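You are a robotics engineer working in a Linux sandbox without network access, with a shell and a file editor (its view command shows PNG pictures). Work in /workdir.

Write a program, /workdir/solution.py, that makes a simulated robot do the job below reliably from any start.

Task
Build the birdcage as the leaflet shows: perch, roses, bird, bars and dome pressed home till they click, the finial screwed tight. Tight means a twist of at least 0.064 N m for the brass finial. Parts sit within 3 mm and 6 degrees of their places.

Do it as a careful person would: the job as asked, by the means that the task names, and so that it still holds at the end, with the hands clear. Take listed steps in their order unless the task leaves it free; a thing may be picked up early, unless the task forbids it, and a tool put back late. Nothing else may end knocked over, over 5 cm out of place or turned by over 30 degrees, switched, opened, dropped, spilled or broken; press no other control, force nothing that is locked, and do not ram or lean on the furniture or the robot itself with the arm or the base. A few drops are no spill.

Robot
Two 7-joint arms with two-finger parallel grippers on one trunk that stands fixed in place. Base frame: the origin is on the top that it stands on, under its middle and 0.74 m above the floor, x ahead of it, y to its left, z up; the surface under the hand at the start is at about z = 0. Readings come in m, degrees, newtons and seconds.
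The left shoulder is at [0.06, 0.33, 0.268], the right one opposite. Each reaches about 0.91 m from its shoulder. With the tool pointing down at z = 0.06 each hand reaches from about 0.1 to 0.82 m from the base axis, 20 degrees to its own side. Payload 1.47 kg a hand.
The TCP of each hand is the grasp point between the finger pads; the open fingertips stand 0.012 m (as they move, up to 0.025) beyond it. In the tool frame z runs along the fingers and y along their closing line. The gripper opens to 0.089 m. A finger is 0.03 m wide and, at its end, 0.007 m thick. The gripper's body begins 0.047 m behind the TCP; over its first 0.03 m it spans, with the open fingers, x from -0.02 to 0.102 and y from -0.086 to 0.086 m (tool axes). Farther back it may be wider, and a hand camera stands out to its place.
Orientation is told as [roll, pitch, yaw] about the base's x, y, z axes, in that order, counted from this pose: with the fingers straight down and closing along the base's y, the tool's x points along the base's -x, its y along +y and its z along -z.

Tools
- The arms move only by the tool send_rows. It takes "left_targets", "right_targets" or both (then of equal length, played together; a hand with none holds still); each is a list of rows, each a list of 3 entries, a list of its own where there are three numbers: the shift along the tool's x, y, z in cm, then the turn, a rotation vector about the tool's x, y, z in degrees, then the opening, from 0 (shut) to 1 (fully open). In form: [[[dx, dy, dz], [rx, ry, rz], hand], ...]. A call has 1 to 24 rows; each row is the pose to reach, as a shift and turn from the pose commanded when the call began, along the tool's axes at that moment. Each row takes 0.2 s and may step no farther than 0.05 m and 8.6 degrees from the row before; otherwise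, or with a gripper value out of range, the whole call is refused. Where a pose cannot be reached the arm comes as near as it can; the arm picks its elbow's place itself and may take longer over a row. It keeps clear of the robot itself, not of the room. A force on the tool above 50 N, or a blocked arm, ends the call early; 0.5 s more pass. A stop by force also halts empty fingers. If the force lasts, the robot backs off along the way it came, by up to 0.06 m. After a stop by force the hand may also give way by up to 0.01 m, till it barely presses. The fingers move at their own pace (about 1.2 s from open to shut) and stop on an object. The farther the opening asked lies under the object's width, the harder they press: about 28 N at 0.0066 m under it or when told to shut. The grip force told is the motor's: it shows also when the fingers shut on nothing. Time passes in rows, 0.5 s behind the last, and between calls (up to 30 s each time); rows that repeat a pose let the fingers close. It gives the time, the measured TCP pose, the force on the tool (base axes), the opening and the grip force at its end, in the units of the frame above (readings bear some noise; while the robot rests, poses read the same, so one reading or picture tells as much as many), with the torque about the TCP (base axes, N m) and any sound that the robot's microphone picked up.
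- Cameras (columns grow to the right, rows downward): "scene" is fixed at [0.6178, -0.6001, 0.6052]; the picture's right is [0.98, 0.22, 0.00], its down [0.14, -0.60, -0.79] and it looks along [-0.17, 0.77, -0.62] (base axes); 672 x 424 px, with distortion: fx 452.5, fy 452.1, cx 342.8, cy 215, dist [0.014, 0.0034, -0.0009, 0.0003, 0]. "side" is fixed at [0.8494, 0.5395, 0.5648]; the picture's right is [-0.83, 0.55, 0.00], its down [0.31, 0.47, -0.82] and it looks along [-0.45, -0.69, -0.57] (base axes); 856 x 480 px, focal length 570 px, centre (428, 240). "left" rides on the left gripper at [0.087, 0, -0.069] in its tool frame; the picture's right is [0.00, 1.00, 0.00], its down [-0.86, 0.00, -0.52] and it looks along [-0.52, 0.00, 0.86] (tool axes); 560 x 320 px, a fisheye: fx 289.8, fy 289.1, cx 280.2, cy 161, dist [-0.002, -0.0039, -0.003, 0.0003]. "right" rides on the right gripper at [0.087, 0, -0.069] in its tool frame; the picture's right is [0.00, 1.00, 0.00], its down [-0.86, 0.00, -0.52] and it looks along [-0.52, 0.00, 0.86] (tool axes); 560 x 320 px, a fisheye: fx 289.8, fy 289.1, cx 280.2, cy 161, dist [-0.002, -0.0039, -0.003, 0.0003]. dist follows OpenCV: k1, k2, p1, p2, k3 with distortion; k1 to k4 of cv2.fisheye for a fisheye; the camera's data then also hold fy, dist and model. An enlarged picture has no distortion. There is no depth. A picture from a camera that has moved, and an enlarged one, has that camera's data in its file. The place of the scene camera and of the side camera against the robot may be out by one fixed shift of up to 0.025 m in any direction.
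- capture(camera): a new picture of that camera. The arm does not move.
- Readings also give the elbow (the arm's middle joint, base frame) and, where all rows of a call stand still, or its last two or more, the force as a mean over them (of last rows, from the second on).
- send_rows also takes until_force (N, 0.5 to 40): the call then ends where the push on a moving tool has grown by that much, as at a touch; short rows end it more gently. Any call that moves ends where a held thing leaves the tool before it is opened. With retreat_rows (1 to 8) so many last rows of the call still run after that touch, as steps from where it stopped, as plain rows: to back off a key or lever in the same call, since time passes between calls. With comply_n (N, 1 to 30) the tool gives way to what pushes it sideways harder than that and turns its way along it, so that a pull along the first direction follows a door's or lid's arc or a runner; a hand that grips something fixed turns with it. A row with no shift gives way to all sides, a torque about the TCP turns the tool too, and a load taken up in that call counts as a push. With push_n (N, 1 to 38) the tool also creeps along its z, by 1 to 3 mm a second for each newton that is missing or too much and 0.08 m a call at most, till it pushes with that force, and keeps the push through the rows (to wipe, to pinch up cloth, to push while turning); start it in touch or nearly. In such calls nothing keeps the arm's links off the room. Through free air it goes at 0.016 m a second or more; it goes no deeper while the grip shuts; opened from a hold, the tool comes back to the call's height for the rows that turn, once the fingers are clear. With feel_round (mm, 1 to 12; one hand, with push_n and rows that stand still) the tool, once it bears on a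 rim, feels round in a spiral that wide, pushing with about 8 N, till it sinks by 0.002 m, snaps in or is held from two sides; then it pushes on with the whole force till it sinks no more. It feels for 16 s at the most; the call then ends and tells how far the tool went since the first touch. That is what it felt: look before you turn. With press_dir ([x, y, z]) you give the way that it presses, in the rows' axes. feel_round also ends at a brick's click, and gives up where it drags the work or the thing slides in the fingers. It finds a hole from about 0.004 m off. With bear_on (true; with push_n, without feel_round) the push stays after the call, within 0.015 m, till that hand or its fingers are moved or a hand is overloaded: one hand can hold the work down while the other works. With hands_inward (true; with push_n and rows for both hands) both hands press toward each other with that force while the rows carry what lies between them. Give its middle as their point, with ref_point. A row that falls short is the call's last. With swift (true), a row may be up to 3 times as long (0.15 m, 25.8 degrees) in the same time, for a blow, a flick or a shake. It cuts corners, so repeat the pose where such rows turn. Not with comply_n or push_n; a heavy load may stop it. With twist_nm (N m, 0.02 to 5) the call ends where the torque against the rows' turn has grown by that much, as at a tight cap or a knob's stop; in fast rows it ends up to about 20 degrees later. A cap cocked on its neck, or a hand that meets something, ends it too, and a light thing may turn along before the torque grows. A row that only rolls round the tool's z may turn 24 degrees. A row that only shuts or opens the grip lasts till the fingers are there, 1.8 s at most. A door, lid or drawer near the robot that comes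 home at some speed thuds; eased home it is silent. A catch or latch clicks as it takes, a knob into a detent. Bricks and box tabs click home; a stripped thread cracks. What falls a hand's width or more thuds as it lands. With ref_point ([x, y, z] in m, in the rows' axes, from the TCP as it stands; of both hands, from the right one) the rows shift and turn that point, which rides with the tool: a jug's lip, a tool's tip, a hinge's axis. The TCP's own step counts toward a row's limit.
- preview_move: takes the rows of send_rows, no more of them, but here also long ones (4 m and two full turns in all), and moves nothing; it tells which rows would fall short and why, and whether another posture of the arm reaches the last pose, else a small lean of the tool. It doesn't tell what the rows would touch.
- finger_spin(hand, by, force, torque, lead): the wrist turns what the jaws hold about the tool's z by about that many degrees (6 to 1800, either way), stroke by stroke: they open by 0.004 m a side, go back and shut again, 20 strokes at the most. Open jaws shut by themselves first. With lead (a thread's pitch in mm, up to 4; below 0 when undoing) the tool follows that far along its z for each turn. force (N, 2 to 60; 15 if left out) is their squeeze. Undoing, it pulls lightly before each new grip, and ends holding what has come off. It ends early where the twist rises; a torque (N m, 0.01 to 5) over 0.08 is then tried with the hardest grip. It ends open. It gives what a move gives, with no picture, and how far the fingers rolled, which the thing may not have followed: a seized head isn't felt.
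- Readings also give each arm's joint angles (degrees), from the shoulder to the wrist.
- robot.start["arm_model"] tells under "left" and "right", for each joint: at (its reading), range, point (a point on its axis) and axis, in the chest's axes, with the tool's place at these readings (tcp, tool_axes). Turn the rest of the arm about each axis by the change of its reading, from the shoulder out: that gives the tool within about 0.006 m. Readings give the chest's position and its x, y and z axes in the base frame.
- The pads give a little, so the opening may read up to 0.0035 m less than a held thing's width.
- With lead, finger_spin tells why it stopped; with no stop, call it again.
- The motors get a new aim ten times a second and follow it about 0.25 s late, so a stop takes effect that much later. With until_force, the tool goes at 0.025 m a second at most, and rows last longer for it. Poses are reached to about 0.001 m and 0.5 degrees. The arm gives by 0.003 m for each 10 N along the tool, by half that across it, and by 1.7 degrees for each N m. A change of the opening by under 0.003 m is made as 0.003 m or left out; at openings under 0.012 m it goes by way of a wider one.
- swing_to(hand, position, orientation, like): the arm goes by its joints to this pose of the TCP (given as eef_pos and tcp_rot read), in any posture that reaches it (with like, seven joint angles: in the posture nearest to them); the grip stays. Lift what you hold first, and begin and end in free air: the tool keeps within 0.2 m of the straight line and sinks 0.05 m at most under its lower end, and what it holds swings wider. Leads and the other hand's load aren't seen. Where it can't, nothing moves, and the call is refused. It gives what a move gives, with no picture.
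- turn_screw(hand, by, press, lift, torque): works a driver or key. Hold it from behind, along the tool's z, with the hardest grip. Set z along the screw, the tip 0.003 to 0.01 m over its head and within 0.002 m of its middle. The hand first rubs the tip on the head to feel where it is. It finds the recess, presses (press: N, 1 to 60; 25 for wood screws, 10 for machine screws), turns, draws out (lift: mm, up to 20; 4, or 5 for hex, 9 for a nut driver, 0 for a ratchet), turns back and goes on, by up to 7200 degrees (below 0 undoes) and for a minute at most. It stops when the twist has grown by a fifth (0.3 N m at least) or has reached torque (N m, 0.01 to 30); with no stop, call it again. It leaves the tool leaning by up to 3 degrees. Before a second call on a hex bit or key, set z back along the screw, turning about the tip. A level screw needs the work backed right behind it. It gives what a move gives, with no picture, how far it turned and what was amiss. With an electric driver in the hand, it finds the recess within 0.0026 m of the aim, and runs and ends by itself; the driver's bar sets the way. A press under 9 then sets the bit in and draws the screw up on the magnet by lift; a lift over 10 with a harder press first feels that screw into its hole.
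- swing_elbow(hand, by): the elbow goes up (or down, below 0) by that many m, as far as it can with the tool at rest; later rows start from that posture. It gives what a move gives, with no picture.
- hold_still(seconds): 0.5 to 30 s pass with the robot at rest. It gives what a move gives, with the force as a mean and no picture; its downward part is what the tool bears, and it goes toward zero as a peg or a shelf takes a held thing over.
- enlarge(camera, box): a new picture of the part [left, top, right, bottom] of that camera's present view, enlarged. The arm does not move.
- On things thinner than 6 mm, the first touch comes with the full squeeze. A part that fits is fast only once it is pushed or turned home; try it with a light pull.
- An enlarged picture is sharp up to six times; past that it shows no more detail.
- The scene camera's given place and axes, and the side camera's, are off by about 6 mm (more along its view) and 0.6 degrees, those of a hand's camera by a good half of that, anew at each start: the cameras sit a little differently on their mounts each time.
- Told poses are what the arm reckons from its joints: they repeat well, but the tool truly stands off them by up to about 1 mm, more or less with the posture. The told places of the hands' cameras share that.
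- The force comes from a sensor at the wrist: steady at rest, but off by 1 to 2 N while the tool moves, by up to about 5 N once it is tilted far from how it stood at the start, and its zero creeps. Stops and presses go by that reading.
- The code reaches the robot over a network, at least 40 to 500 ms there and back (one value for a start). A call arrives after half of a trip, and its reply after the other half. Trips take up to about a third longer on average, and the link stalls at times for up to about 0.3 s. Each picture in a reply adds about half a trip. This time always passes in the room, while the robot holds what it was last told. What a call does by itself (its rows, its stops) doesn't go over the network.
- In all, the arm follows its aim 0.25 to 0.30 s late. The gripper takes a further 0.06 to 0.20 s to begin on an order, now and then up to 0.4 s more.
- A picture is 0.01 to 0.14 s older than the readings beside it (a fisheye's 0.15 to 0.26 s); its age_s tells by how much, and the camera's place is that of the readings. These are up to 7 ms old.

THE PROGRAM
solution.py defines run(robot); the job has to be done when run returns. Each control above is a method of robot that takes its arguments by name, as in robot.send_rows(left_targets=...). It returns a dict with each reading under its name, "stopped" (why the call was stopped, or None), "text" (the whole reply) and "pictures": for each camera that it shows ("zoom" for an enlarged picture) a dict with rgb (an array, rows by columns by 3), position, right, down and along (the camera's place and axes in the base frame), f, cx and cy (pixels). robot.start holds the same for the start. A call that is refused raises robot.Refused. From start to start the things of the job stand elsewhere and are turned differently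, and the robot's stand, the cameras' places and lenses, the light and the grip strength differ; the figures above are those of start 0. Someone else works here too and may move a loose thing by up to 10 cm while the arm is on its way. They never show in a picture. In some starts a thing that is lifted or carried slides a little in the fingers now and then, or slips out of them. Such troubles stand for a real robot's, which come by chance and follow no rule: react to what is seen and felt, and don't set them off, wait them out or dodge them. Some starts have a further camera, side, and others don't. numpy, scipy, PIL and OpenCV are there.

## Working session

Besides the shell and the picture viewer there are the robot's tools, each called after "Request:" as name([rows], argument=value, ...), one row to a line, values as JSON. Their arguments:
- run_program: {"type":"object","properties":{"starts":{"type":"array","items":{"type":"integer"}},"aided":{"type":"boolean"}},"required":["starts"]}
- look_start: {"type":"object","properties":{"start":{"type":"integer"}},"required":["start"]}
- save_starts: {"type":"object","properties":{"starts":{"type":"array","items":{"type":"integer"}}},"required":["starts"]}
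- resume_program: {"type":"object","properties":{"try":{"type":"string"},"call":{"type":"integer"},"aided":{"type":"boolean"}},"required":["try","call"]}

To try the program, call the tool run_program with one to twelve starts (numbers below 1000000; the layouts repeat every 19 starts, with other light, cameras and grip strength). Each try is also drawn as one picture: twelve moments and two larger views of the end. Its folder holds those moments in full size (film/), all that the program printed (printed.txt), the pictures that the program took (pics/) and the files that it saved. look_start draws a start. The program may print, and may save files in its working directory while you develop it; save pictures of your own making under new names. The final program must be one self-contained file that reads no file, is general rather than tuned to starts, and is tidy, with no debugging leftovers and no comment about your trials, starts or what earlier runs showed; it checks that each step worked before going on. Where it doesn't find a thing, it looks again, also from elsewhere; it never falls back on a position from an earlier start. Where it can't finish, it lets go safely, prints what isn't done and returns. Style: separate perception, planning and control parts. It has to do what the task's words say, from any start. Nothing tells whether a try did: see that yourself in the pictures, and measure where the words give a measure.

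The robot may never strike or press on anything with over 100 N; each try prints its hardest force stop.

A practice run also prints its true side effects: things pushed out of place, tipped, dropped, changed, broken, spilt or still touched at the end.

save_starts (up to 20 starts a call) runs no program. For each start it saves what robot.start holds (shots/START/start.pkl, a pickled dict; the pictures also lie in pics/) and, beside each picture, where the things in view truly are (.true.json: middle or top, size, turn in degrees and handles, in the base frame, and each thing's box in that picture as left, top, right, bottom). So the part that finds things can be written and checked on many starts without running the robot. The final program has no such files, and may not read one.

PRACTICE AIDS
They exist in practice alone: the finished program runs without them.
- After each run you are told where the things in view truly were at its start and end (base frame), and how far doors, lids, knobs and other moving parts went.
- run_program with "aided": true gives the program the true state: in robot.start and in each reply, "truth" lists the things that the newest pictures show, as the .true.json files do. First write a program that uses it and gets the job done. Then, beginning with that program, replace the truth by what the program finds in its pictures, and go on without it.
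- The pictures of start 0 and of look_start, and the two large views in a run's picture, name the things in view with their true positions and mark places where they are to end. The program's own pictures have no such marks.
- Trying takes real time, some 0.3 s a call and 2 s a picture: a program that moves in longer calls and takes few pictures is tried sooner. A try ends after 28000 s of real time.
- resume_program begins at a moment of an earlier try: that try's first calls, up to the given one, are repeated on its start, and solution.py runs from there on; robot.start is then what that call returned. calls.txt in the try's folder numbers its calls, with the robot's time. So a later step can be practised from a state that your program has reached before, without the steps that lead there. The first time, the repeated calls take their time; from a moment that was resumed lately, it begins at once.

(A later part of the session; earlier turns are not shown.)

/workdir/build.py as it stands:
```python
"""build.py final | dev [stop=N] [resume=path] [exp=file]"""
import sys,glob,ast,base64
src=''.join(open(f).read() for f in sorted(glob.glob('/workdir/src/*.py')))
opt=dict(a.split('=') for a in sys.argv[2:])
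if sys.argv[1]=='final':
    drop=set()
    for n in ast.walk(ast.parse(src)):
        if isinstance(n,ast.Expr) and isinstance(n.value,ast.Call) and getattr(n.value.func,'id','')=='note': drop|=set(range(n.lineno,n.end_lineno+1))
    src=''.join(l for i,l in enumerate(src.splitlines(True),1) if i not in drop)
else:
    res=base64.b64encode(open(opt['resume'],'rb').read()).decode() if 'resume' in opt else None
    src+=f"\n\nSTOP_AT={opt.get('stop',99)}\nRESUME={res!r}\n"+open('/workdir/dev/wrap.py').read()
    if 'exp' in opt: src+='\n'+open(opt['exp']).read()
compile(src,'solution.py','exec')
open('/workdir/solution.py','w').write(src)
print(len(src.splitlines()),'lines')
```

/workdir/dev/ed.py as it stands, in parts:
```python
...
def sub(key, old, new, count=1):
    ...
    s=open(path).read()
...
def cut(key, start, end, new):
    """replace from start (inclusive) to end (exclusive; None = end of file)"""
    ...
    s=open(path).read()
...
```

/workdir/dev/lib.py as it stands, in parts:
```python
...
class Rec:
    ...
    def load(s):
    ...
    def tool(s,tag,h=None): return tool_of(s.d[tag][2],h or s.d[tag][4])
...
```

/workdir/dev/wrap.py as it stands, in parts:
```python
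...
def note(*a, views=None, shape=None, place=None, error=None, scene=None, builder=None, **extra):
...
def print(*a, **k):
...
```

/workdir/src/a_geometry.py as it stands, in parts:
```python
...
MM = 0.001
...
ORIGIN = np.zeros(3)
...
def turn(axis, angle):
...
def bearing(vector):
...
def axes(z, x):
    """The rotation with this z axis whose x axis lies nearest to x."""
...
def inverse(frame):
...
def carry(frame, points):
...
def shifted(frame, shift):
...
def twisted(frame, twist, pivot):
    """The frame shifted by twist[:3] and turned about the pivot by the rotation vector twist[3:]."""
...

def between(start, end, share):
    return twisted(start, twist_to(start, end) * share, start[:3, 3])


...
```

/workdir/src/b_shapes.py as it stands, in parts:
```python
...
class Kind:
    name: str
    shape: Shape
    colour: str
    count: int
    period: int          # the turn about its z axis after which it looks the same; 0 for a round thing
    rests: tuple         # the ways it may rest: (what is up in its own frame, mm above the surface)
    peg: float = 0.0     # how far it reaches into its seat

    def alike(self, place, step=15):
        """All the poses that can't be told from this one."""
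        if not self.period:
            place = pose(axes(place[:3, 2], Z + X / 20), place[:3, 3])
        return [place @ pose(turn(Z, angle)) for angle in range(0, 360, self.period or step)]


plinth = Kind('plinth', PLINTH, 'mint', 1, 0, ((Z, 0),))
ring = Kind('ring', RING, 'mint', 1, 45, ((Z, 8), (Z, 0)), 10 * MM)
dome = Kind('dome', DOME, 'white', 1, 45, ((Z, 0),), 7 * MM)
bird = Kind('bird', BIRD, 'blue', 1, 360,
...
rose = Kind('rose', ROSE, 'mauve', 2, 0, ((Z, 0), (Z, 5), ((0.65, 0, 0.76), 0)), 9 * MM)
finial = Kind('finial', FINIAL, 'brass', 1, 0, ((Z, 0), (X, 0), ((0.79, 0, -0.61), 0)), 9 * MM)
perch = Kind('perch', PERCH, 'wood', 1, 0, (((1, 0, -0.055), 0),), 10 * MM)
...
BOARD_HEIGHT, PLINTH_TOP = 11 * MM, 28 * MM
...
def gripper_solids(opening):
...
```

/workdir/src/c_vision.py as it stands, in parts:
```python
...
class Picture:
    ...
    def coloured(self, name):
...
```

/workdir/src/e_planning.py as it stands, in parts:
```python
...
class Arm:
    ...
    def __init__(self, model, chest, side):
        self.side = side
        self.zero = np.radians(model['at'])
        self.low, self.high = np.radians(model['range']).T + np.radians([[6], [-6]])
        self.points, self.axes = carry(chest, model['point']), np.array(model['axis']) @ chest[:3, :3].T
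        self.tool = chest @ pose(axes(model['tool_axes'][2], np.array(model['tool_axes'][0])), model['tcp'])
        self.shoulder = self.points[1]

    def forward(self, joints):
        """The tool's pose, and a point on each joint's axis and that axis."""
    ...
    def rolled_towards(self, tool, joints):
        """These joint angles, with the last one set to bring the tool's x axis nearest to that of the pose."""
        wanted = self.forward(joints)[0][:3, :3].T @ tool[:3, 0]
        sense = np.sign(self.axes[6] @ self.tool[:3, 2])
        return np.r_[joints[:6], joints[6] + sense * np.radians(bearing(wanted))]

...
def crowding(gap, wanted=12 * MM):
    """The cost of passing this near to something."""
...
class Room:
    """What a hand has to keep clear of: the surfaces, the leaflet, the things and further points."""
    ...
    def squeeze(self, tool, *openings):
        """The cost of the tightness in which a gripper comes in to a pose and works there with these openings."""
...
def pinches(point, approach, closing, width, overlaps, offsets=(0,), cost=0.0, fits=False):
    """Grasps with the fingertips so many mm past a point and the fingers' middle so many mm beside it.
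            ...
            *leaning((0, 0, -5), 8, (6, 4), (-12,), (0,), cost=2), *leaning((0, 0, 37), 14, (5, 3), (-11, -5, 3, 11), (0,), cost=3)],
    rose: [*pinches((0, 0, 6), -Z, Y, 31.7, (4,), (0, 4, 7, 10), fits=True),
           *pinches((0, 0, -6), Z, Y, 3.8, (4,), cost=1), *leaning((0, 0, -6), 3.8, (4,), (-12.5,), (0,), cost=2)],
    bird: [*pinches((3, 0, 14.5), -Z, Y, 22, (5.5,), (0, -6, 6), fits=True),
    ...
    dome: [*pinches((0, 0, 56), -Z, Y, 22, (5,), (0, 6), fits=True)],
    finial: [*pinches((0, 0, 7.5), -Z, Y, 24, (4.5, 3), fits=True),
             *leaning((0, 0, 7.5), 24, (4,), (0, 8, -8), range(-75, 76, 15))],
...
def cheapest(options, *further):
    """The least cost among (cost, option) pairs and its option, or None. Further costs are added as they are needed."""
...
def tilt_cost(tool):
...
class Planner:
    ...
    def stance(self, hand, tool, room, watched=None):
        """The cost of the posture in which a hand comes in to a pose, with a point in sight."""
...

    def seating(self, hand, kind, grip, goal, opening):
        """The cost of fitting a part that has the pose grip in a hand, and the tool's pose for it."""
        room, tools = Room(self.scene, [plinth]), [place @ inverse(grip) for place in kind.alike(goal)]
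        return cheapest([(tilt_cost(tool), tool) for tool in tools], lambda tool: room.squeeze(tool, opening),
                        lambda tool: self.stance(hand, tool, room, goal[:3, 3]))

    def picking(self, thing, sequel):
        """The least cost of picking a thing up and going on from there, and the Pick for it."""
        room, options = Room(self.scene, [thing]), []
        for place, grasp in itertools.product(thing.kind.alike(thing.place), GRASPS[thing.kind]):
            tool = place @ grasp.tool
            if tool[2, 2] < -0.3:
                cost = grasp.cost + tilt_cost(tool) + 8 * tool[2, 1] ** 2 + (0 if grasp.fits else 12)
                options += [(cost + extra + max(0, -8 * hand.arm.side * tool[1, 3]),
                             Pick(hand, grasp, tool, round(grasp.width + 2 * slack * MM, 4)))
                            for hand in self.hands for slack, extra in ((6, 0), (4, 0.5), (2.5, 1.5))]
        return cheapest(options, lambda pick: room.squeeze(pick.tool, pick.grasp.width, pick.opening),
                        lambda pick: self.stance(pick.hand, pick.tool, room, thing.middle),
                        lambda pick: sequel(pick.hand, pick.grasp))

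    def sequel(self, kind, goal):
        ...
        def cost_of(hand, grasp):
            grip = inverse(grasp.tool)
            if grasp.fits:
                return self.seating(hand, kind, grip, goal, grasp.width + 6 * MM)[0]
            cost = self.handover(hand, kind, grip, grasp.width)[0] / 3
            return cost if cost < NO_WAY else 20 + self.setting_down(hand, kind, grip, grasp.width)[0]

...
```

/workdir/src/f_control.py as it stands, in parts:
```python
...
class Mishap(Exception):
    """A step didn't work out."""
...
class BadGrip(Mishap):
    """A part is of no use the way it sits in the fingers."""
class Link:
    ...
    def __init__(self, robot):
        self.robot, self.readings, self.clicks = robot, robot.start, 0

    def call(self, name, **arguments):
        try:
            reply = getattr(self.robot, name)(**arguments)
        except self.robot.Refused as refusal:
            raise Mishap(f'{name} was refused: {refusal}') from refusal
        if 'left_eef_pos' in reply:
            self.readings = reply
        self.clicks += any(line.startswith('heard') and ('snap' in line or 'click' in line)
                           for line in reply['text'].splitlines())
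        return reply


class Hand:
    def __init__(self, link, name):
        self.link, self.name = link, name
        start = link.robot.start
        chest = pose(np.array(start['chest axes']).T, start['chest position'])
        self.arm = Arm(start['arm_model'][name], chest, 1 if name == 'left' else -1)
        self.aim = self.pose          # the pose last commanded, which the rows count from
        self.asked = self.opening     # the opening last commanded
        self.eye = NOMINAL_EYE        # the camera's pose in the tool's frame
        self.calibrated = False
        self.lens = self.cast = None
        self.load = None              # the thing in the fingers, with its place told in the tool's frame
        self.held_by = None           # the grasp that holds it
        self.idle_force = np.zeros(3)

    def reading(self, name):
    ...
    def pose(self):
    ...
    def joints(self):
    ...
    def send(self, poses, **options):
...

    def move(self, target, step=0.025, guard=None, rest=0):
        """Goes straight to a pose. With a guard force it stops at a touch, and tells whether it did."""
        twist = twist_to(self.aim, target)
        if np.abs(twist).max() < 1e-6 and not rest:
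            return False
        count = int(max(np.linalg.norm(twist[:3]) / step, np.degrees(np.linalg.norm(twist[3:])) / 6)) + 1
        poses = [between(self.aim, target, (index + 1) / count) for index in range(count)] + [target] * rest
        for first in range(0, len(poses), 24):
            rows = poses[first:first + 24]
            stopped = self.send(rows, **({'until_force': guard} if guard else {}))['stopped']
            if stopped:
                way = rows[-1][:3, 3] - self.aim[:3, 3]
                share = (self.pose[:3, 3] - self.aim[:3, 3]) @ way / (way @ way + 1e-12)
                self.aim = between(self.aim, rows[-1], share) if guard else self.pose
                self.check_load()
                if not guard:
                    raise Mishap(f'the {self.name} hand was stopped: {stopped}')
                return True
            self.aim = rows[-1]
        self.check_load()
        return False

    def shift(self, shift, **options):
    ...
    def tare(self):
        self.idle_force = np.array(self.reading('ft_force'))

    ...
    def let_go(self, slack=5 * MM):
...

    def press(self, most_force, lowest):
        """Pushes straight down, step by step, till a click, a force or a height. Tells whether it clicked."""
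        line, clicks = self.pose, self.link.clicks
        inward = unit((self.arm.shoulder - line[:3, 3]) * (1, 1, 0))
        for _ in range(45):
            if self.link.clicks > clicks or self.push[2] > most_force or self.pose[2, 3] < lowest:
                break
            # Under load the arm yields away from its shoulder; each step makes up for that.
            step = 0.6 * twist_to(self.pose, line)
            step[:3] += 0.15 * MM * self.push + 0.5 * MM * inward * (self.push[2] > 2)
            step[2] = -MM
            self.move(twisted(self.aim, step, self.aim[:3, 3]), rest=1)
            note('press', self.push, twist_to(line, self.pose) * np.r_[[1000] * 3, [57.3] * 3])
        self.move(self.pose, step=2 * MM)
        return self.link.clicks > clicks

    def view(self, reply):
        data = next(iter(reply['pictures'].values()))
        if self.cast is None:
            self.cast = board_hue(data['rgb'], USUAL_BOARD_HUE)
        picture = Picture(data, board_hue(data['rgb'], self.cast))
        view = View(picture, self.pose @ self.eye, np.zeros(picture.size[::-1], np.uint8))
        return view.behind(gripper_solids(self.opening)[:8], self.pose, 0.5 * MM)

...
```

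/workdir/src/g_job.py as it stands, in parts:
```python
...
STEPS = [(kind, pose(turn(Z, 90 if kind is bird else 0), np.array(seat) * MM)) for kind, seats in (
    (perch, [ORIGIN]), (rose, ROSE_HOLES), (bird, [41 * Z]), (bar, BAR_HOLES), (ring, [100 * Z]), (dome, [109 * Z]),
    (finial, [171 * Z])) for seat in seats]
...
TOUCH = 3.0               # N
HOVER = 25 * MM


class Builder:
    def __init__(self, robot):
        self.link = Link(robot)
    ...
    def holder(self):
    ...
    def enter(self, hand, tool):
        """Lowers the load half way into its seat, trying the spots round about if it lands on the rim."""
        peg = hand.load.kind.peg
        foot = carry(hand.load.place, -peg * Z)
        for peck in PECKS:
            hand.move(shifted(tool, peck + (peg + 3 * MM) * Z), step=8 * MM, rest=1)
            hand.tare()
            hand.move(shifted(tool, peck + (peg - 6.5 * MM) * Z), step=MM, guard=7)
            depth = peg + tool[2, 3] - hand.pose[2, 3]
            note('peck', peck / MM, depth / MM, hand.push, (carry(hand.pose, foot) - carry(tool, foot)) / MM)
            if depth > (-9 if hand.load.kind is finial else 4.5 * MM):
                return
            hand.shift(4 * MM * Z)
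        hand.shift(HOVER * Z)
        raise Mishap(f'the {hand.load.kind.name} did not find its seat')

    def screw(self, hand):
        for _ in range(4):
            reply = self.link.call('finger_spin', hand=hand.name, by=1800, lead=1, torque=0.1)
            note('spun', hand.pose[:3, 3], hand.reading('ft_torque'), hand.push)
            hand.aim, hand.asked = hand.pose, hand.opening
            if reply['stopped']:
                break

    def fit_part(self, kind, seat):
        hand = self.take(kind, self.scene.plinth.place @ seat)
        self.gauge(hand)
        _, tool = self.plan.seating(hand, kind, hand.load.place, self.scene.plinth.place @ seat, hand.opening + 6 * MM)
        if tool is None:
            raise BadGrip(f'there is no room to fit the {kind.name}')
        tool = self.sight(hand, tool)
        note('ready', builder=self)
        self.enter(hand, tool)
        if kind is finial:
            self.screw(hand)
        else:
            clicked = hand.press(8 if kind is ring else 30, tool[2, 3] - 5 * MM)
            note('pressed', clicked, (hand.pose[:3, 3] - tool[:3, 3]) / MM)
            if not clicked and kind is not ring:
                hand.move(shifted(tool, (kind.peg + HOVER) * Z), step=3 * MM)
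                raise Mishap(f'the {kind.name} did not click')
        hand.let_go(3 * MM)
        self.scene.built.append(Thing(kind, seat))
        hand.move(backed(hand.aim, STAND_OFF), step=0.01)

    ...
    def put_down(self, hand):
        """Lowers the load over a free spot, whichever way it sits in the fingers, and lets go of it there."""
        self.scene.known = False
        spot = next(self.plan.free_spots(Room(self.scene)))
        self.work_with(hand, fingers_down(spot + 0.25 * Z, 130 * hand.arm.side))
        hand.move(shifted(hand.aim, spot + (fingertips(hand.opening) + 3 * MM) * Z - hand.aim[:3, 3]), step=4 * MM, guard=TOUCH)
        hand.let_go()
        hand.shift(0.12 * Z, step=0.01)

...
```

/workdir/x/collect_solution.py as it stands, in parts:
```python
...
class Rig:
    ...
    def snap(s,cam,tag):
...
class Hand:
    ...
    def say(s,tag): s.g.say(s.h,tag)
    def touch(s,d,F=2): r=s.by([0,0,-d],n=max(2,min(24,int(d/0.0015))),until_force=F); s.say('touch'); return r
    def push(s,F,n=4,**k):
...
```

View /workdir/v/a.png

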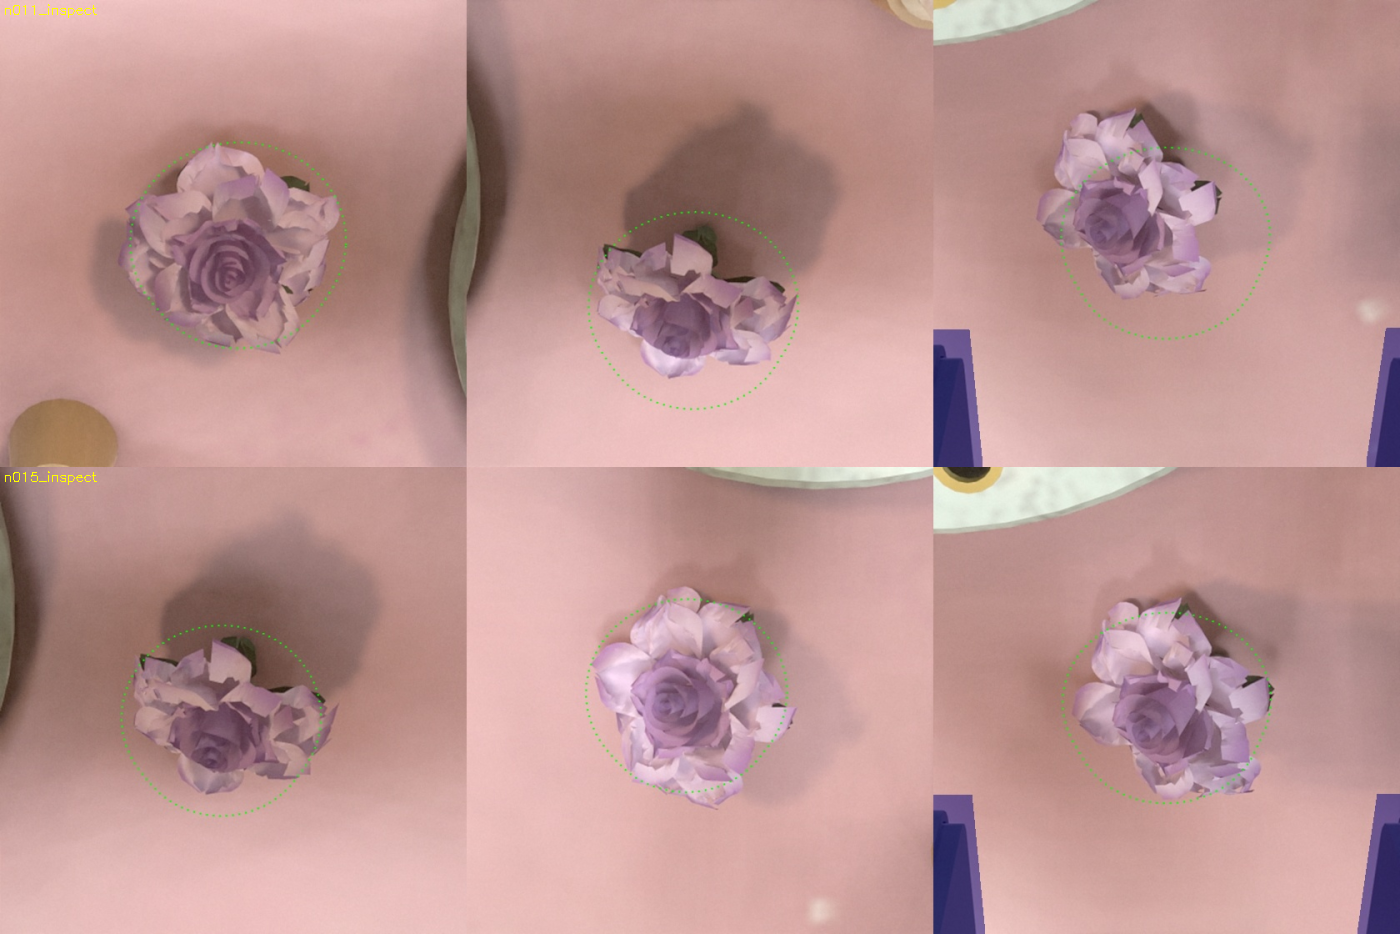

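```bash
cd /workdir; ls shots | tr '\n' ' '; python3 - <<'E'
import pickle
for r,n in (('024_start16',3),('024_start2',3),('024_start7',3)):
    d=pickle.load(open(f'runs/{r}/n{n:03d}.pkl','rb')); s=d['state']['scene']; print(r,s['table_edge'],s['board'][0][:2,3],s['board'][1],s['leaflet'])
E
python3 grid.py v/a.png 1 1400 runs/024_start16/n003_survey.jpg runs/024_start2/n003_survey.jpg; cat dev/lib.py
```

```text
0 1 10 11 12 13 14 15 16 17 18 2 3 4 5 6 7 8 9 024_start16 0.6160000000000003 [0.43099999 0.09900001] [0.33000001 0.14      ] (np.float64(0.26400000000000007), np.float64(-0.24399999999999983), np.float64(0.17400000000000054))
024_start2 0.6160000000000003 [ 4.30999935e-01 -2.98023224e-08] [0.13999997 0.32899994] (np.float64(0.26600000000000007), np.float64(-0.2259999999999998), np.float64(0.19000000000000056))
024_start7 0.6160000000000003 [ 4.30501521e-01 -8.68141651e-05] [0.33112341 0.14043735] (np.float64(0.2700000000000001), np.float64(-0.2039999999999998), np.float64(0.21200000000000058))
import pickle,glob,sys,time
sys.path.insert(0,'/workdir')
from grid import grid
import os
def note(*a,**k): pass
for _f in sorted(glob.glob('/workdir/src/*.py')):
    if os.path.basename(_f)[0]<=os.environ.get('UPTO','z'): exec(compile(open(_f).read(),_f,'exec'))
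np.set_printoptions(precision=4,suppress=True,linewidth=170)
CAM0=pose(np.array([[0,1,0],[-0.856,0,-0.517],[-0.517,0,0.856]]).T,[0.087,0,-0.068]); CAM0[:3,:3]=Rotation.from_matrix(CAM0[:3,:3]).as_matrix()
def tool_of(st,h): return pose(Rotation.from_euler('xyz',st[h+'_tcp_rot'],degrees=True).as_matrix()@FINGERS_DOWN,st[h+'_eef_pos'])
class Rec:
    def __init__(s,run):
        s.run=run; s.d={t[0]:t for t in pickle.load(open(f'/workdir/runs/{run}/rec.pkl','rb'))}; s.eye={'left':CAM0,'right':CAM0}
    def load(s):
        e=pickle.load(open('/workdir/dev/eyes.pkl','rb'))[s.run]; s.eye,s.plinth=e; return s
    def bgr(s,tag): return cv2.imread(f'/workdir/runs/{s.run}/{tag}.png')
    def tool(s,tag,h=None): return tool_of(s.d[tag][2],h or s.d[tag][4])
    def truth(s,name,tag=None):
        out={}
        for t in ([s.d[tag]] if tag else s.d.values()):
            for x in t[3]:
                if name in x['name']: out[tuple(x['centre'])]=x
        return list(out.values())
    def view(s,tag):
        _,p,st,tr,h=s.d[tag]; p=dict(p); p['rgb']=s.bgr(tag)[:,:,::-1].copy(); pic=Picture(p,board_hue(s.bgr(f'sv_{h}1' if f'sv_{h}1' in s.d else f'cal_{h}1')[:,:,::-1])); pic.bgr=s.bgr(tag)
        v=View(pic,tool_of(st,h)@s.eye[h],np.zeros(pic.bgr.shape[:2],np.uint8))
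        return v.behind(gripper_solids(st[h+'_grip_width'])[:8],tool_of(st,h))
    def calibrate(s,verbose=False):
        for h in('left','right'):
            vs=[s.view(f'cal_{h}{i}') for i in range(3)]
            f=fit(PLINTH,pose(position=[0.38,0,0.028]),vs,spread((5,5,0.05),(0.2,0.2,3)),reach=0.012,camera_leeway=spread(4,0.5))
            s.eye[h]=CAM0@f.camera_error; s.plinth=f.place
            if verbose: print(s.run,h,round(f.score,2),f.place[:3,3],np.degrees(turn_vector(f.place[:3,:3])).round(2),(f.camera_error[:3,3]*1000).round(2),np.degrees(turn_vector(f.camera_error[:3,:3])).round(2))
        return s
def bright(im,g=0.7): return (255*(im/255.)**g).astype(np.uint8)
def overlay(view,items,im=None,col=(0,255,0),k=1):
    im=bright(view.picture.bgr) if im is None else im
    im=im.copy(); im[view.hidden>0]=im[view.hidden>0]//2+np.uint8([60,0,0])
    if k!=1: im=cv2.resize(im,None,fx=k,fy=k,interpolation=cv2.INTER_CUBIC)
    for sh,pl in items:
        for u in joined(outline(sh,pl,view))[1]: cv2.circle(im,tuple(np.round(((u+0.5)*k-0.5)*16).astype(int)),12,col,-1,cv2.LINE_AA,4)
    return im
def ortho(view,O,U,V,ur,vr,s=20,step=2):
    """mm ranges; s px per mm"""
    us=np.arange(ur[0],ur[1],1/s); vs=np.arange(vr[1],vr[0],-1/s); uu,vv=np.meshgrid(us,vs)
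    q=view.project(O+uu.reshape(-1,1)*MM*U+vv.reshape(-1,1)*MM*V).reshape(*uu.shape,2)
    im=bright(sampled(view.picture.bgr,q),0.6); ov=im.copy()
    for u in np.arange(np.ceil(ur[0]/step)*step,ur[1],step):
        x=int((u-ur[0])*s); cv2.line(ov,(x,0),(x,9999),(255,255,0) if round(u)%10 else (0,0,255),1)
    for v in np.arange(np.ceil(vr[0]/step)*step,vr[1],step):
        y=int((vr[1]-v)*s); cv2.line(ov,(0,y),(9999,y),(255,255,0) if round(v)%10 else (0,0,255),1)
    im=cv2.addWeighted(im,0.8,ov,0.2,0)
    for u in np.arange(np.ceil(ur[0]/10)*10,ur[1],10): cv2.putText(im,f'{u:.0f}',(int((u-ur[0])*s),12),0,0.4,(0,255,255),1)
    for v in np.arange(np.ceil(vr[0]/10)*10,vr[1],10): cv2.putText(im,f'{v:.0f}',(0,int((vr[1]-v)*s)),0,0.4,(0,255,255),1)
    return im
def lying(shape,c,hd,tilt,roll=0):
    R=turn(Z,hd)@turn(Y,tilt)@turn(Z,roll); return pose(R,np.array(c)-R@shape.middle)
def flat(v,P,ur,vr,s,U=None):
    O=P[:3,3]; z=P[:3,2]; U=unit(np.cross(z,v.camera[:3,3]-O)) if U is None else U; return ortho(v,O,U,z,ur,vr,s)
```

View /workdir/v/a.png

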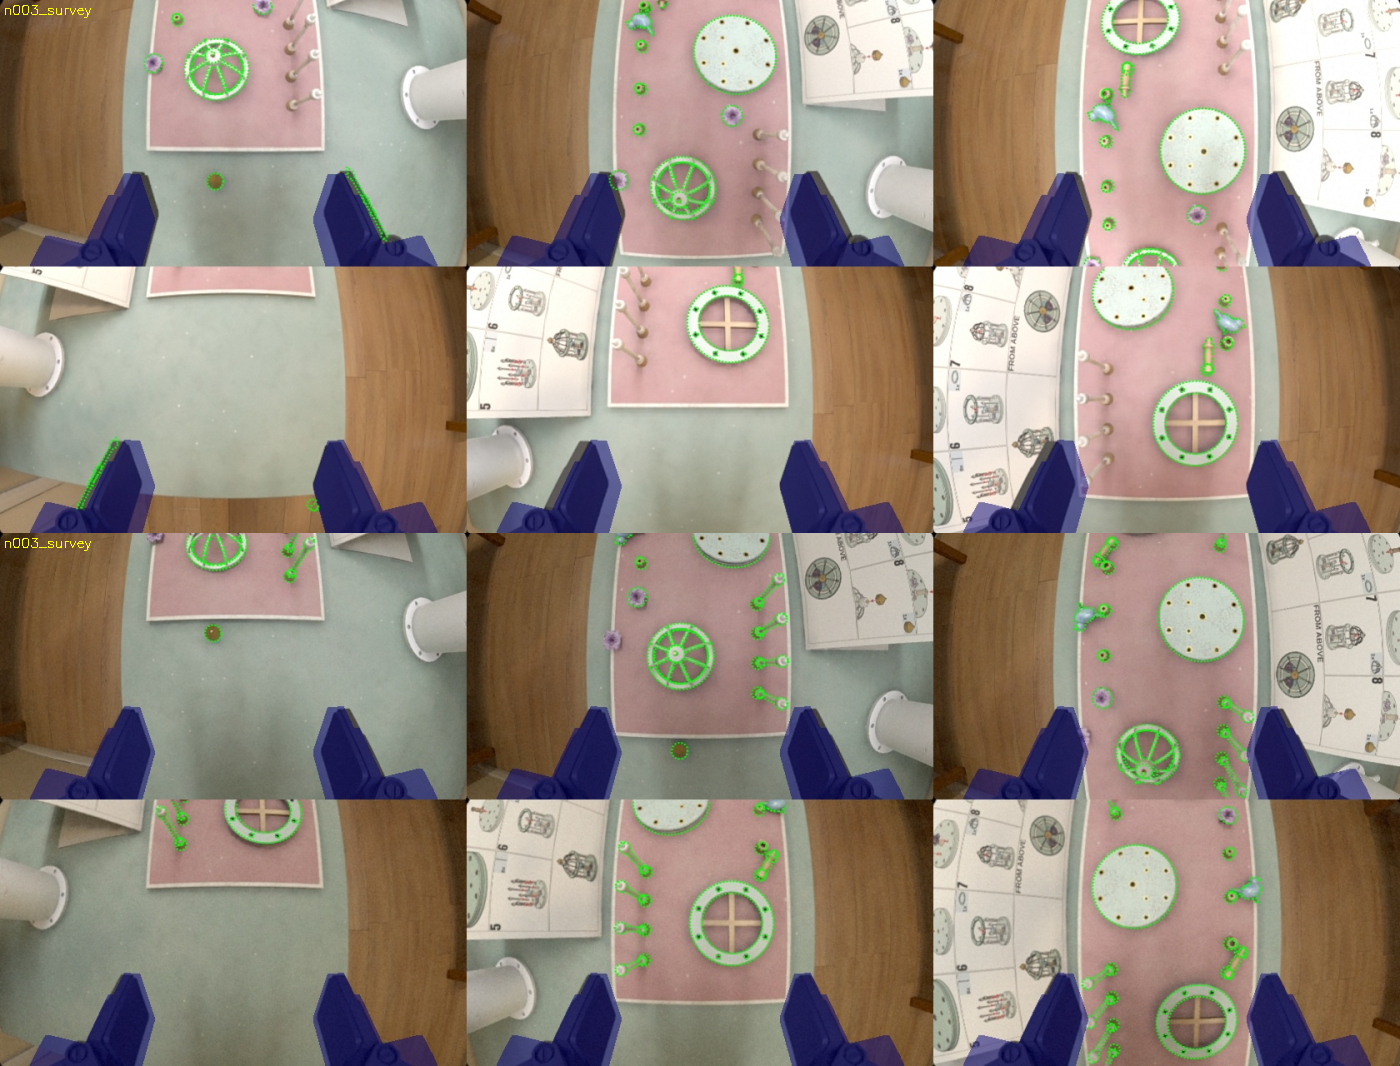

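```bash
cd /workdir; cat dev/ed.py; PYTHONPATH=dev python3 - <<'E'
from ed import *
# kinds
sub('b',"""    peg: float = 0.0     # how far it reaches into its seat
""","""    peg: float = 0.0     # how far it reaches into its seat
    entry: float = 4.5 * MM      # the depth from which on it is surely in the seat and not on its rim
""")
sub('b',"((Z, 0),), 7 * MM)","((Z, 0),), 7 * MM, 3.2 * MM)")
sub('b',"((0.79, 0, -0.61), 0)), 9 * MM)","((0.79, 0, -0.61), 0)), 9 * MM, 2 * MM)")
# arm
sub('e',"""        self.shoulder = self.points[1]
""","""        self.shoulder = self.points[1]
        self.roll_sense = np.sign(self.axes[6] @ self.tool[:3, 2])
""")
sub('e',"""        sense = np.sign(self.axes[6] @ self.tool[:3, 2])
        return np.r_[joints[:6], joints[6] + sense * np.radians(bearing(wanted))]""","""        return np.r_[joints[:6], joints[6] + self.roll_sense * np.radians(bearing(wanted))]""")
sub('e',"""    rose: [*pinches((0, 0, 6), -Z, Y, 31.7, (4,), (0, 4, 7, 10), fits=True),
""","""    rose: [*pinches((0, 0, 8), -Z, Y, 31.7, (3.5,), (0, 4, 7, 10), fits=True),
           *(grasp for lean, offsets in ((8, (0, 5, -5, 9)), (16, (5, 9)))
             for grasp in pinches((0, 0, 8), turn(Y, lean) @ -Z, Y, 31.7, (3.5,), offsets, lean / 8, True)),
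""")
sub('e',"finial: [*pinches((0, 0, 7.5), -Z, Y, 24, (4.5, 3), fits=True),","finial: [*pinches((0, 0, 7.5), -Z, Y, 24, (3.5,), fits=True),")
cut('e','    def seating(','    def picking(','''    def seating(self, hand, kind, grip, goal, width):
        """The cost of fitting a part that has the pose grip in a hand, and the tool's pose for it."""
        room, tools = Room(self.scene, [plinth]), [place @ inverse(grip) for place in kind.alike(goal)]
        clearance = carry(tools[0], np.vstack(gripper_solids(width)))[:, 2].min() - PLINTH_TOP
        return cheapest([(tilt_cost(tool) + crowding(clearance - MM, 2 * MM), tool) for tool in tools],
                        lambda tool: room.squeeze(tool, width + 6 * MM), lambda tool: self.stance(hand, tool, room, goal[:3, 3]))

''')
sub('e',"goal, grasp.width + 6 * MM)[0]","goal, grasp.width)[0]")
sub('g',"self.scene.plinth.place @ seat, hand.opening + 6 * MM)","self.scene.plinth.place @ seat, hand.opening)")
# control
sub('f','''    def move(self, target, step=0.025, guard=None, rest=0):
        """Goes straight to a pose. With a guard force it stops at a touch, and tells whether it did."""''','''    def move(self, target, step=0.025, rest=0, **stop):
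        """Goes straight to a pose. With a stop (until_force or twist_nm) it tells whether that ended the move."""''')
sub('f',"self.send(rows, **({'until_force': guard} if guard else {}))['stopped']","self.send(rows, **stop)['stopped']")
sub('f',"share) if guard else self.pose","share) if 'until_force' in stop else self.pose")
sub('f',"if not guard:","if not stop:")
import re
for L in 'fg':
    import glob
    f=glob.glob(f'/workdir/src/{L}_*.py')[0]; s=open(f).read(); s=s.replace('guard=','until_force='); open(f,'w').write(s)
sub('f','''    def press(self, most_force, lowest):
        """Pushes straight down, step by step, till a click, a force or a height. Tells whether it clicked."""
        line, clicks = self.pose, self.link.clicks
''','''    def press(self, most_force, lowest):
        """Pushes straight down, step by step, till a click, a force or a height."""
        line = self.pose
''')
sub('f',"if self.link.clicks > clicks or","if self.link.clicked or")
sub('f',"""        return self.link.clicks > clicks
""","""
    def roll(self, angle, axis, **stop):
        \"\"\"Turns the tool clockwise, seen from above, about an upright axis. Tells whether a stop ended that.\"\"\"
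        count = int(abs(angle) / 100) + 1
        return any(self.move(twisted(self.aim, np.r_[ORIGIN, -np.radians(angle / count) * Z], axis), **stop) for _ in range(count))

    def tighten(self, axis, torque):
        \"\"\"Turns in small steps, and tells whether two of them running met this torque.\"\"\"
        met = 0
        for _ in range(30):
            self.roll(2.5, axis)
            met = met + 1 if self.reading('ft_torque')[2] - self.idle_torque > torque else 0
            note('tighten', str(self.reading('ft_torque')), self.push, self.pose[:3, 3])
            if met == 2:
                break
        return met == 2
""")
sub('f',"self.robot, self.readings, self.clicks = robot, robot.start, 0","self.robot, self.readings, self.clicked = robot, robot.start, False")
sub('f',"""self.clicks += any(line.startswith('heard') and ('snap' in line or 'click' in line)
                           for""","""self.clicked |= any(line.startswith('heard') and ('snap' in line or 'click' in line)
                            for""")
sub('f',"self.idle_force = np.zeros(3)","self.idle_force, self.idle_torque = np.zeros(3), 0.0")
sub('f',"self.idle_force = np.array(self.reading('ft_force'))","self.idle_force, self.idle_torque = np.array(self.reading('ft_force')), self.reading('ft_torque')[2]")
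sub('f',"self.pose, 0.5 * MM)","self.pose, (0.5 if self.calibrated else 6) * MM)")
# job
sub('g',"if depth > (-9 if hand.load.kind is finial else 4.5 * MM):","if depth > hand.load.kind.entry:")
cut('g','    def screw(','    def fit_part(','''    def snap(self, hand, tool):
        """Presses the load home; the ring just comes to lie on the bars."""
        kind, self.link.clicked = hand.load.kind, False
        self.enter(hand, tool)
        hand.press(8 if kind is ring else 30, tool[2, 3] - 5 * MM)
        note('pressed', self.link.clicked, (hand.pose[:3, 3] - tool[:3, 3]) / MM)
        if not (hand.pose[2, 3] < tool[2, 3] + 2.5 * MM if kind is ring else self.link.clicked):
            hand.move(shifted(tool, (kind.peg + HOVER) * Z), step=3 * MM)
            raise BadGrip(f'the {kind.name} did not go home')

    def screw(self, hand, tool):
        """Screws the finial down stroke by stroke and tightens it, bearing on it so that the cage doesn't turn along."""
        axis, grasp = carry(tool, hand.load.place[:3, 3]), hand.held_by
        hand.move(shifted(tool, (finial.peg + HOVER) * Z))
        hand.roll(-STROKE / 2 - hand.arm.roll_sense * np.degrees(hand.joints[6]), axis)
        self.enter(hand, shifted(hand.aim, -(finial.peg + HOVER) * Z))
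        start, seated = pose(hand.aim[:3, :3], hand.pose[:3, 3]), False
        axis = carry(start, hand.load.place[:3, 3])
        for stroke in range(1, 13):
            hand.move(shifted(start, (hand.pose[2, 3] - start[2, 3] - 5 * MM) * Z), step=2 * MM)
            if seated and hand.tighten(axis, TIGHT):
                break
            seated = hand.roll(STROKE - turned_from(start, hand.aim), axis, twist_nm=0.07)
            note('stroke', stroke, seated, hand.push, (hand.pose[:3, 3] - tool[:3, 3]) / MM, np.degrees(hand.joints[6]))
            hand.move(hand.pose, step=2 * MM)
            hand.let_go(4 * MM)
            hand.roll(-turned_from(start, hand.aim), axis)
            height = max(start[2, 3] - stroke * STROKE / 360 * PITCH, tool[2, 3]) + MM
            hand.move(shifted(start, (height - start[2, 3]) * Z))
            hand.tare()
            hand.grasp(finial, grasp, hand.aim)
        else:
            raise BadGrip('the finial did not get tight')

''')
cut('g',"        self.enter(hand, tool)\n        if kind is finial","        hand.let_go(3 * MM)\n        self.scene.built","""        (self.screw if kind is finial else self.snap)(hand, tool)
""")
sub('g',"HOVER = 25 * MM\n","""HOVER = 25 * MM
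STROKE = 270              # degrees of the wrist's roll for one grip on the finial
PITCH = 1 * MM
TIGHT = 0.11              # N m; well above the 0.064 asked for, as the torque reads up to 0.02 off
""")
sub('a',"def between(","""def turned_from(start, end):
    \"\"\"How far one pose is turned against another, clockwise as seen from above: from -45 to 315 degrees.\"\"\"
    return (bearing(start[:3, 0]) - bearing(end[:3, 0]) + 45) % 360 - 45


def between(""")
E
grep -n "until_force" src/*.py | cut -c1-150; python3 build.py dev resume=runs/024_start7/state_0841.pkl exp=dev/e2.py
```

```text
import glob
def sub(key, old, new, count=1):
    path=glob.glob(f'/workdir/src/{key}_*.py')[0] if len(key)==1 else key
    s=open(path).read()
    assert old in s, (path, old)
    open(path,'w').write(s.replace(old,new,count))
def cut(key, start, end, new):
    """replace from start (inclusive) to end (exclusive; None = end of file)"""
    path=glob.glob(f'/workdir/src/{key}_*.py')[0] if len(key)==1 else key
    s=open(path).read()
    i=s.index(start); j=s.index(end,i+1) if end else len(s)
    open(path,'w').write(s[:i]+new+s[j:])
src/f_control.py:92:        """Goes straight to a pose. With a stop (until_force or twist_nm) it tells whether that ended the move."""
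src/f_control.py:104:                self.aim = between(self.aim, rows[-1], share) if 'until_force' in stop else self.pose
src/g_job.py:152:        if hand.move(backed(tool, 6 * MM), step=4 * MM, until_force=5) or hand.move(tool, step=1.5 * MM, until_force=4):
src/g_job.py:213:        hand.move(shifted(tool, -3 * MM * Z), step=1.5 * MM, until_force=TOUCH)
src/g_job.py:242:            hand.move(shifted(tool, peck + (peg - 6.5 * MM) * Z), step=MM, until_force=7)
src/g_job.py:304:                hand.move(backed(hand.pose, STAND_OFF), step=5 * MM, until_force=8)
src/g_job.py:311:        hand.move(shifted(hand.aim, spot + (fingertips(hand.opening) + 3 * MM) * Z - hand.aim[:3, 3]), step=4 * MM, until_force=TOUCH
2116 lines
```

```bash
cd /workdir; PYTHONPATH=dev python3 - <<'E'
from ed import *
sub('g',"""            if seated and hand.tighten(axis, TIGHT):
                break
""","""            if seated and hand.tighten(axis, TIGHT):
                hand.relax()
                return
""")
sub('g',"""            hand.move(hand.pose, step=2 * MM)
            hand.let_go(4 * MM)""","""            hand.relax()
            hand.let_go(4 * MM)""")
sub('g',"""        else:
            raise BadGrip('the finial did not get tight')""","""        hand.let_go()
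        raise Mishap('the finial did not get tight')""")
sub('f',"""        self.move(self.pose, step=2 * MM)

    def roll""","""        self.relax()

    def relax(self):
        self.move(self.pose, step=2 * MM)

    def roll""")
E
cat > dev/e2.py <<'E'
def truth(b, names=('brass finial', 'china bluebird')):
    r = b.link.call('capture', camera='scene')
    note('   T', [(t['centre'], t['yaw'], t['foot_top_z'][0]) for t in r.get('truth', []) if t.get('name') in names])


def experiment(b):
    hand = b.holder()
    goal = b.scene.plinth.place @ STEPS[-1][1]
    tool = shifted(hand.aim, goal[:3, 3] - (hand.aim @ hand.load.place)[:3, 3])
    b.screw(hand, tool)
    axis, grasp = carry(hand.aim, hand.load.place[:3, 3]), hand.held_by
    hand.let_go(3 * MM)
    truth(b)
    hand.roll(90, axis)
    hand.shift(MM * Z)
    hand.tare()
    hand.grasp(finial, grasp, hand.aim)
    hand.shift(-6 * MM * Z, step=2 * MM)
    for k in range(30):
        hand.roll(-1.5, axis)
        note('undo', np.degrees(hand.joints[6]), hand.reading('ft_torque')[2] - hand.idle_torque, hand.push)
        if k % 5 == 4: truth(b)
    hand.relax()
    hand.let_go()
E
python3 build.py dev resume=runs/024_start7/state_0841.pkl exp=dev/e2.py
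```

```text
2082 lines
```

Request:
resume_program(try="024_start7", call=841, aided=true)

```text
start 7: the program ran to its end; ended at 1974 s after 142 calls; force stops 0; side effects: none; picture: runs/026_start7/film.png
truly, at the start (base frame, m): green cage ring middle [0.475, -0.205, 0.024], turned 90.0 degrees; turned perch middle [0.531, -0.039, 0.019], turned 139.0 degrees; china bluebird middle [0.481, -0.071, 0.021], turned 96.0 degrees; mauve paper rose middle [0.486, 0.005, 0.022], turned 115.0 degrees; mauve paper rose middle [0.525, 0.116, 0.026], turned 90.0 degrees; cage bar middle [0.345, -0.125, 0.076], turned 90.0 degrees; cage bar middle [0.345, -0.17, 0.076], turned 90.0 degrees; cage bar middle [0.345, -0.215, 0.076], turned 90.0 degrees; cage bar middle [0.345, -0.26, 0.076], turned 90.0 degrees; cage bar middle [0.345, 0.125, 0.076], turned 90.0 degrees; cage bar middle [0.345, 0.17, 0.076], turned 90.0 degrees; cage bar middle [0.345, 0.215, 0.076], turned 90.0 degrees; cage bar middle [0.345, 0.26, 0.076], turned 90.0 degrees; wire dome middle [0.46, 0.205, 0.05], turned 90.0 degrees; brass finial middle [0.484, 0.291, 0.025], turned 4.0 degrees; green cage plinth middle [0.38, 0.0, 0.02], turned 90.0 degrees
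truly, at the end (base frame, m): green cage ring middle [0.382, 0.0, 0.133], turned 135.0 degrees; turned perch middle [0.381, 0.0, 0.043], turned 175.0 degrees; china bluebird middle [0.381, 0.003, 0.079], turned 89.0 degrees; mauve paper rose middle [0.402, 0.022, 0.03], turned -141.0 degrees; mauve paper rose middle [0.401, -0.021, 0.03], turned 43.0 degrees; cage bar middle [0.333, -0.019, 0.077], turned 12.0 degrees; cage bar middle [0.429, -0.02, 0.077], turned -3.0 degrees; cage bar middle [0.362, 0.049, 0.077], turned 103.0 degrees; cage bar middle [0.334, 0.021, 0.077], turned -16.0 degrees; cage bar middle [0.402, 0.048, 0.077], turned 88.0 degrees; cage bar middle [0.43, 0.02, 0.077], turned 177.0 degrees; cage bar middle [0.401, -0.048, 0.077], turned 104.0 degrees; cage bar middle [0.361, -0.047, 0.077], turned 162.0 degrees; wire dome middle [0.382, 0.0, 0.169], turned 180.0 degrees; brass finial middle [0.382, 0.0, 0.213], turned 142.0 degrees; green cage plinth middle [0.381, 0.0, 0.02], turned 90.0 degrees
built 14 time 1974 cpu 1
```

```bash
cd /workdir; ./L 026_start7
```

```text
 847 1653.2 0 peck [0. 0. 0.] 3.782 [-1.6 1.5 5.6] [ 0.15 -0.42 5.22]
 851 1667.3 1 stroke 1 False [0. 0.1 6.3] [ 0.97 -1.11 4.22] -135.3
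 858 1685.3 1 grasp 0 0.024 28.1 [-0.1 -0.4 0. ]
 862 1699.8 1 stroke 2 False [-0.5 0.3 5.9] [ 0.67 -1.51 4.82] -135.6
 869 1717.8 1 grasp 0 0.0235 27.5 [0.6 0.1 0. ]
 873 1731.9 1 stroke 3 False [-0.2 0.4 4.8] [-0.13 -0.91 3.42] -135.8
 880 1749.9 1 grasp 0 0.024 28.1 [0.9 0.2 0.1]
 884 1764.3 1 stroke 4 False [-1.1 0.6 4.8] [-0.03 -0.71 3.32] -135.9
 891 1782.4 1 grasp 0 0.0235 28.2 [ 1. -0.4 0. ]
 895 1796.6 1 stroke 5 False [-0.5 1.5 6.8] [ 0.67 -1.71 2.02] -136
 902 1815.3 1 grasp 0 0.024 27.5 [ 1. 0.2 -0.3]
 906 1829.9 1 stroke 6 False [-0.3 0.1 3.9] [ 0.37 -1.01 1.42] -135.8
 913 1847.9 1 grasp 0 0.0235 27.5 [ 0.7 -0.3 0.3]
 917 1861.9 1 stroke 7 False [-0.9 1.5 6.2] [ 0.27 -1.11 0.72] -135.8
 924 1879.9 1 grasp 0 0.024 27.9 [ 0.9 -0.5 0.3]
 928 1893.7 1 send_rows stopped in row 14 (left hand): the torque grew by the amount asked; the commanded pose is now the measured one [] 
 928 1893.7 1 stroke 8 True [ 0. -0.1 0.6] [ 0.1716 -0.8104 0.8177] -125
 934 1910.5 1 grasp 0 0.024 27.6 [ 0.5 -0.6 -0.1]
 936 1913.4 1 tighten [0.06, 0.06, 0.08] [-1.1 1.2 8.4] [0.3807 0.0018 0.2285]
 937 1914.8 1 tighten [-0.03, -0.05, 0.1] [-1.3 0.9 8.1] [0.3809 0.0016 0.2285]
 938 1916.1 1 tighten [-0.03, -0.08, 0.1] [-1.3 0.8 7.4] [0.3811 0.0013 0.2286]
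 941 1919.1 1 T [([0.381, 0.004, 0.079], 88.0, 0.059), ([0.38, 0.001, 0.213], 95.0, 0.199)]
 944 1926.9 1 grasp 0 0.0231 28.2 [0.1 0. 0.2]
 946 1930.0 1 undo 38.6 -0.1 [-2.1 1.8 9.9]
 947 1931.2 1 undo 40.3 -0.09 [-2.3 1.8 9.9]
 948 1932.5 1 undo 41.7 -0.1 [-2. 1.6 10.1]
 949 1933.7 1 undo 43.3 -0.09 [-2. 1.8 9.9]
 950 1934.9 1 undo 44.7 -0.07 [-2.3 1.5 9.6]
 951 1934.9 1 T [([0.381, 0.003, 0.079], 89.0, 0.059), ([0.381, 0.0, 0.213], 103.0, 0.199)]
 952 1936.9 1 undo 45.9 -0.09 [-0.3 0.1 9. ]
 953 1938.1 1 undo 47.9 -0.07 [-1.8 1.3 10.1]
 954 1939.4 1 undo 49.3 -0.07 [-0.7 0. 9.3]
 955 1940.6 1 undo 50.7 -0.06 [-0.6 -0.4 8.9]
 956 1941.8 1 undo 52.1 -0.06 [-0.6 -0.5 8.9]
 957 1941.8 1 T [([0.381, 0.003, 0.079], 89.0, 0.059), ([0.381, 0.0, 0.213], 111.0, 0.199)]
 958 1943.8 1 undo 53.5 -0.05 [-0.6 -0.5 8.7]
 959 1945.0 1 undo 55.2 -0.04 [-0.5 -0.5 9. ]
 960 1946.2 1 undo 56.7 -0.04 [-0.7 -0.4 9. ]
 961 1947.4 1 undo 58.5 -0.03 [-0.8 -0.6 9.1]
 962 1948.7 1 undo 60.1 -0.02 [-0.7 -0.6 9.1]
 963 1948.7 1 T [([0.381, 0.003, 0.079], 89.0, 0.059), ([0.381, 0.0, 0.213], 119.0, 0.199)]
 964 1950.6 1 undo 61.7 -0.04 [-0.8 -0.2 9.2]
 965 1951.9 1 undo 62.6 -0.03 [-0.5 -0.3 7.4]
 966 1953.1 1 undo 64.2 -0.03 [-0.2 -0.9 7.4]
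 967 1954.3 1 undo 65.7 -0.03 [ 0. -1. 7.3]
 968 1955.6 1 undo 67.4 -0.03 [-1.8 0.1 8.2]
 969 1955.6 1 T [([0.381, 0.003, 0.079], 89.0, 0.059), ([0.381, 0.0, 0.213], 127.0, 0.199)]
 970 1957.6 1 undo 69 -0.03 [-0.4 -0.8 7.4]
 971 1958.8 1 undo 70.5 -0.03 [-0.6 -1.1 7.4]
 972 1960.0 1 undo 72 -0.02 [-0.3 -0.8 7.4]
 973 1961.2 1 undo 73.5 -0.01 [-1.8 0.1 8.3]
 974 1962.6 1 undo 74.8 -0.01 [-1.3 0.4 8.2]
 975 1962.6 1 T [([0.381, 0.003, 0.079], 89.0, 0.059), ([0.382, 0.0, 0.213], 135.0, 0.199)]
 976 1964.6 1 undo 76.5 -0.03 [ 0.1 -1. 7.1]
 977 1965.8 1 undo 78.1 -0.04 [ 0.7 -0.5 7.4]
 978 1967.1 1 undo 79.8 -0.04 [ 0.8 -0.3 7.3]
 979 1968.3 1 undo 81 -0.03 [-0.4 0.7 8. ]
 980 1969.5 1 undo 82.3 -0.02 [-0.5 -0.6 7.8]
 981 1969.5 1 T [([0.381, 0.003, 0.079], 89.0, 0.059), ([0.381, 0.0, 0.213], 142.0, 0.199)]
 983 1973.6 1 PRINT built 14 time 1974 cpu 1
```

```bash
cd /workdir; sed -i 's/^TIGHT = 0.11 /TIGHT = 0.12 /' src/g_job.py; cat > dev/t20.py <<'E'
exec(open("/workdir/dev/off.py").read())
PAL={'pink':(150,130,200),'mint':(150,190,130),'white':(255,255,255),'blue':(255,120,0),'mauve':(200,0,160),'wood':(20,70,130),'brass':(0,220,255)}
def classes(v):
    im=np.zeros(v.picture.rgb.shape,np.uint8)
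    for k,c in PAL.items(): im[v.picture.coloured(k)]=c
    return im
if __name__=='__main__':
    ims=[]
    for a in sys.argv[1:]:
        run,n,*idx=a.split(':'); d=load(run,int(n))
        for i in idx:
            v=d['views'][int(i)]; print(v.picture.rgb.shape,v.picture.cast)
            ims.append(cv2.resize(np.vstack([v.picture.rgb[:,:,::-1],classes(v)]),(350,700),interpolation=cv2.INTER_AREA))
    cv2.imwrite('/workdir/v/a.png',np.hstack(ims))
E
python3 dev/t20.py 024_start16:3:2:17:1 024_start2:3:4
```

```text
(560, 560, 3) [ 0.2694 -0.0041]
(560, 560, 3) [ 0.304  -0.0288]
(560, 560, 3) [ 0.2654 -0.014 ]
(560, 560, 3) [ 0.3005 -0.048 ]
```

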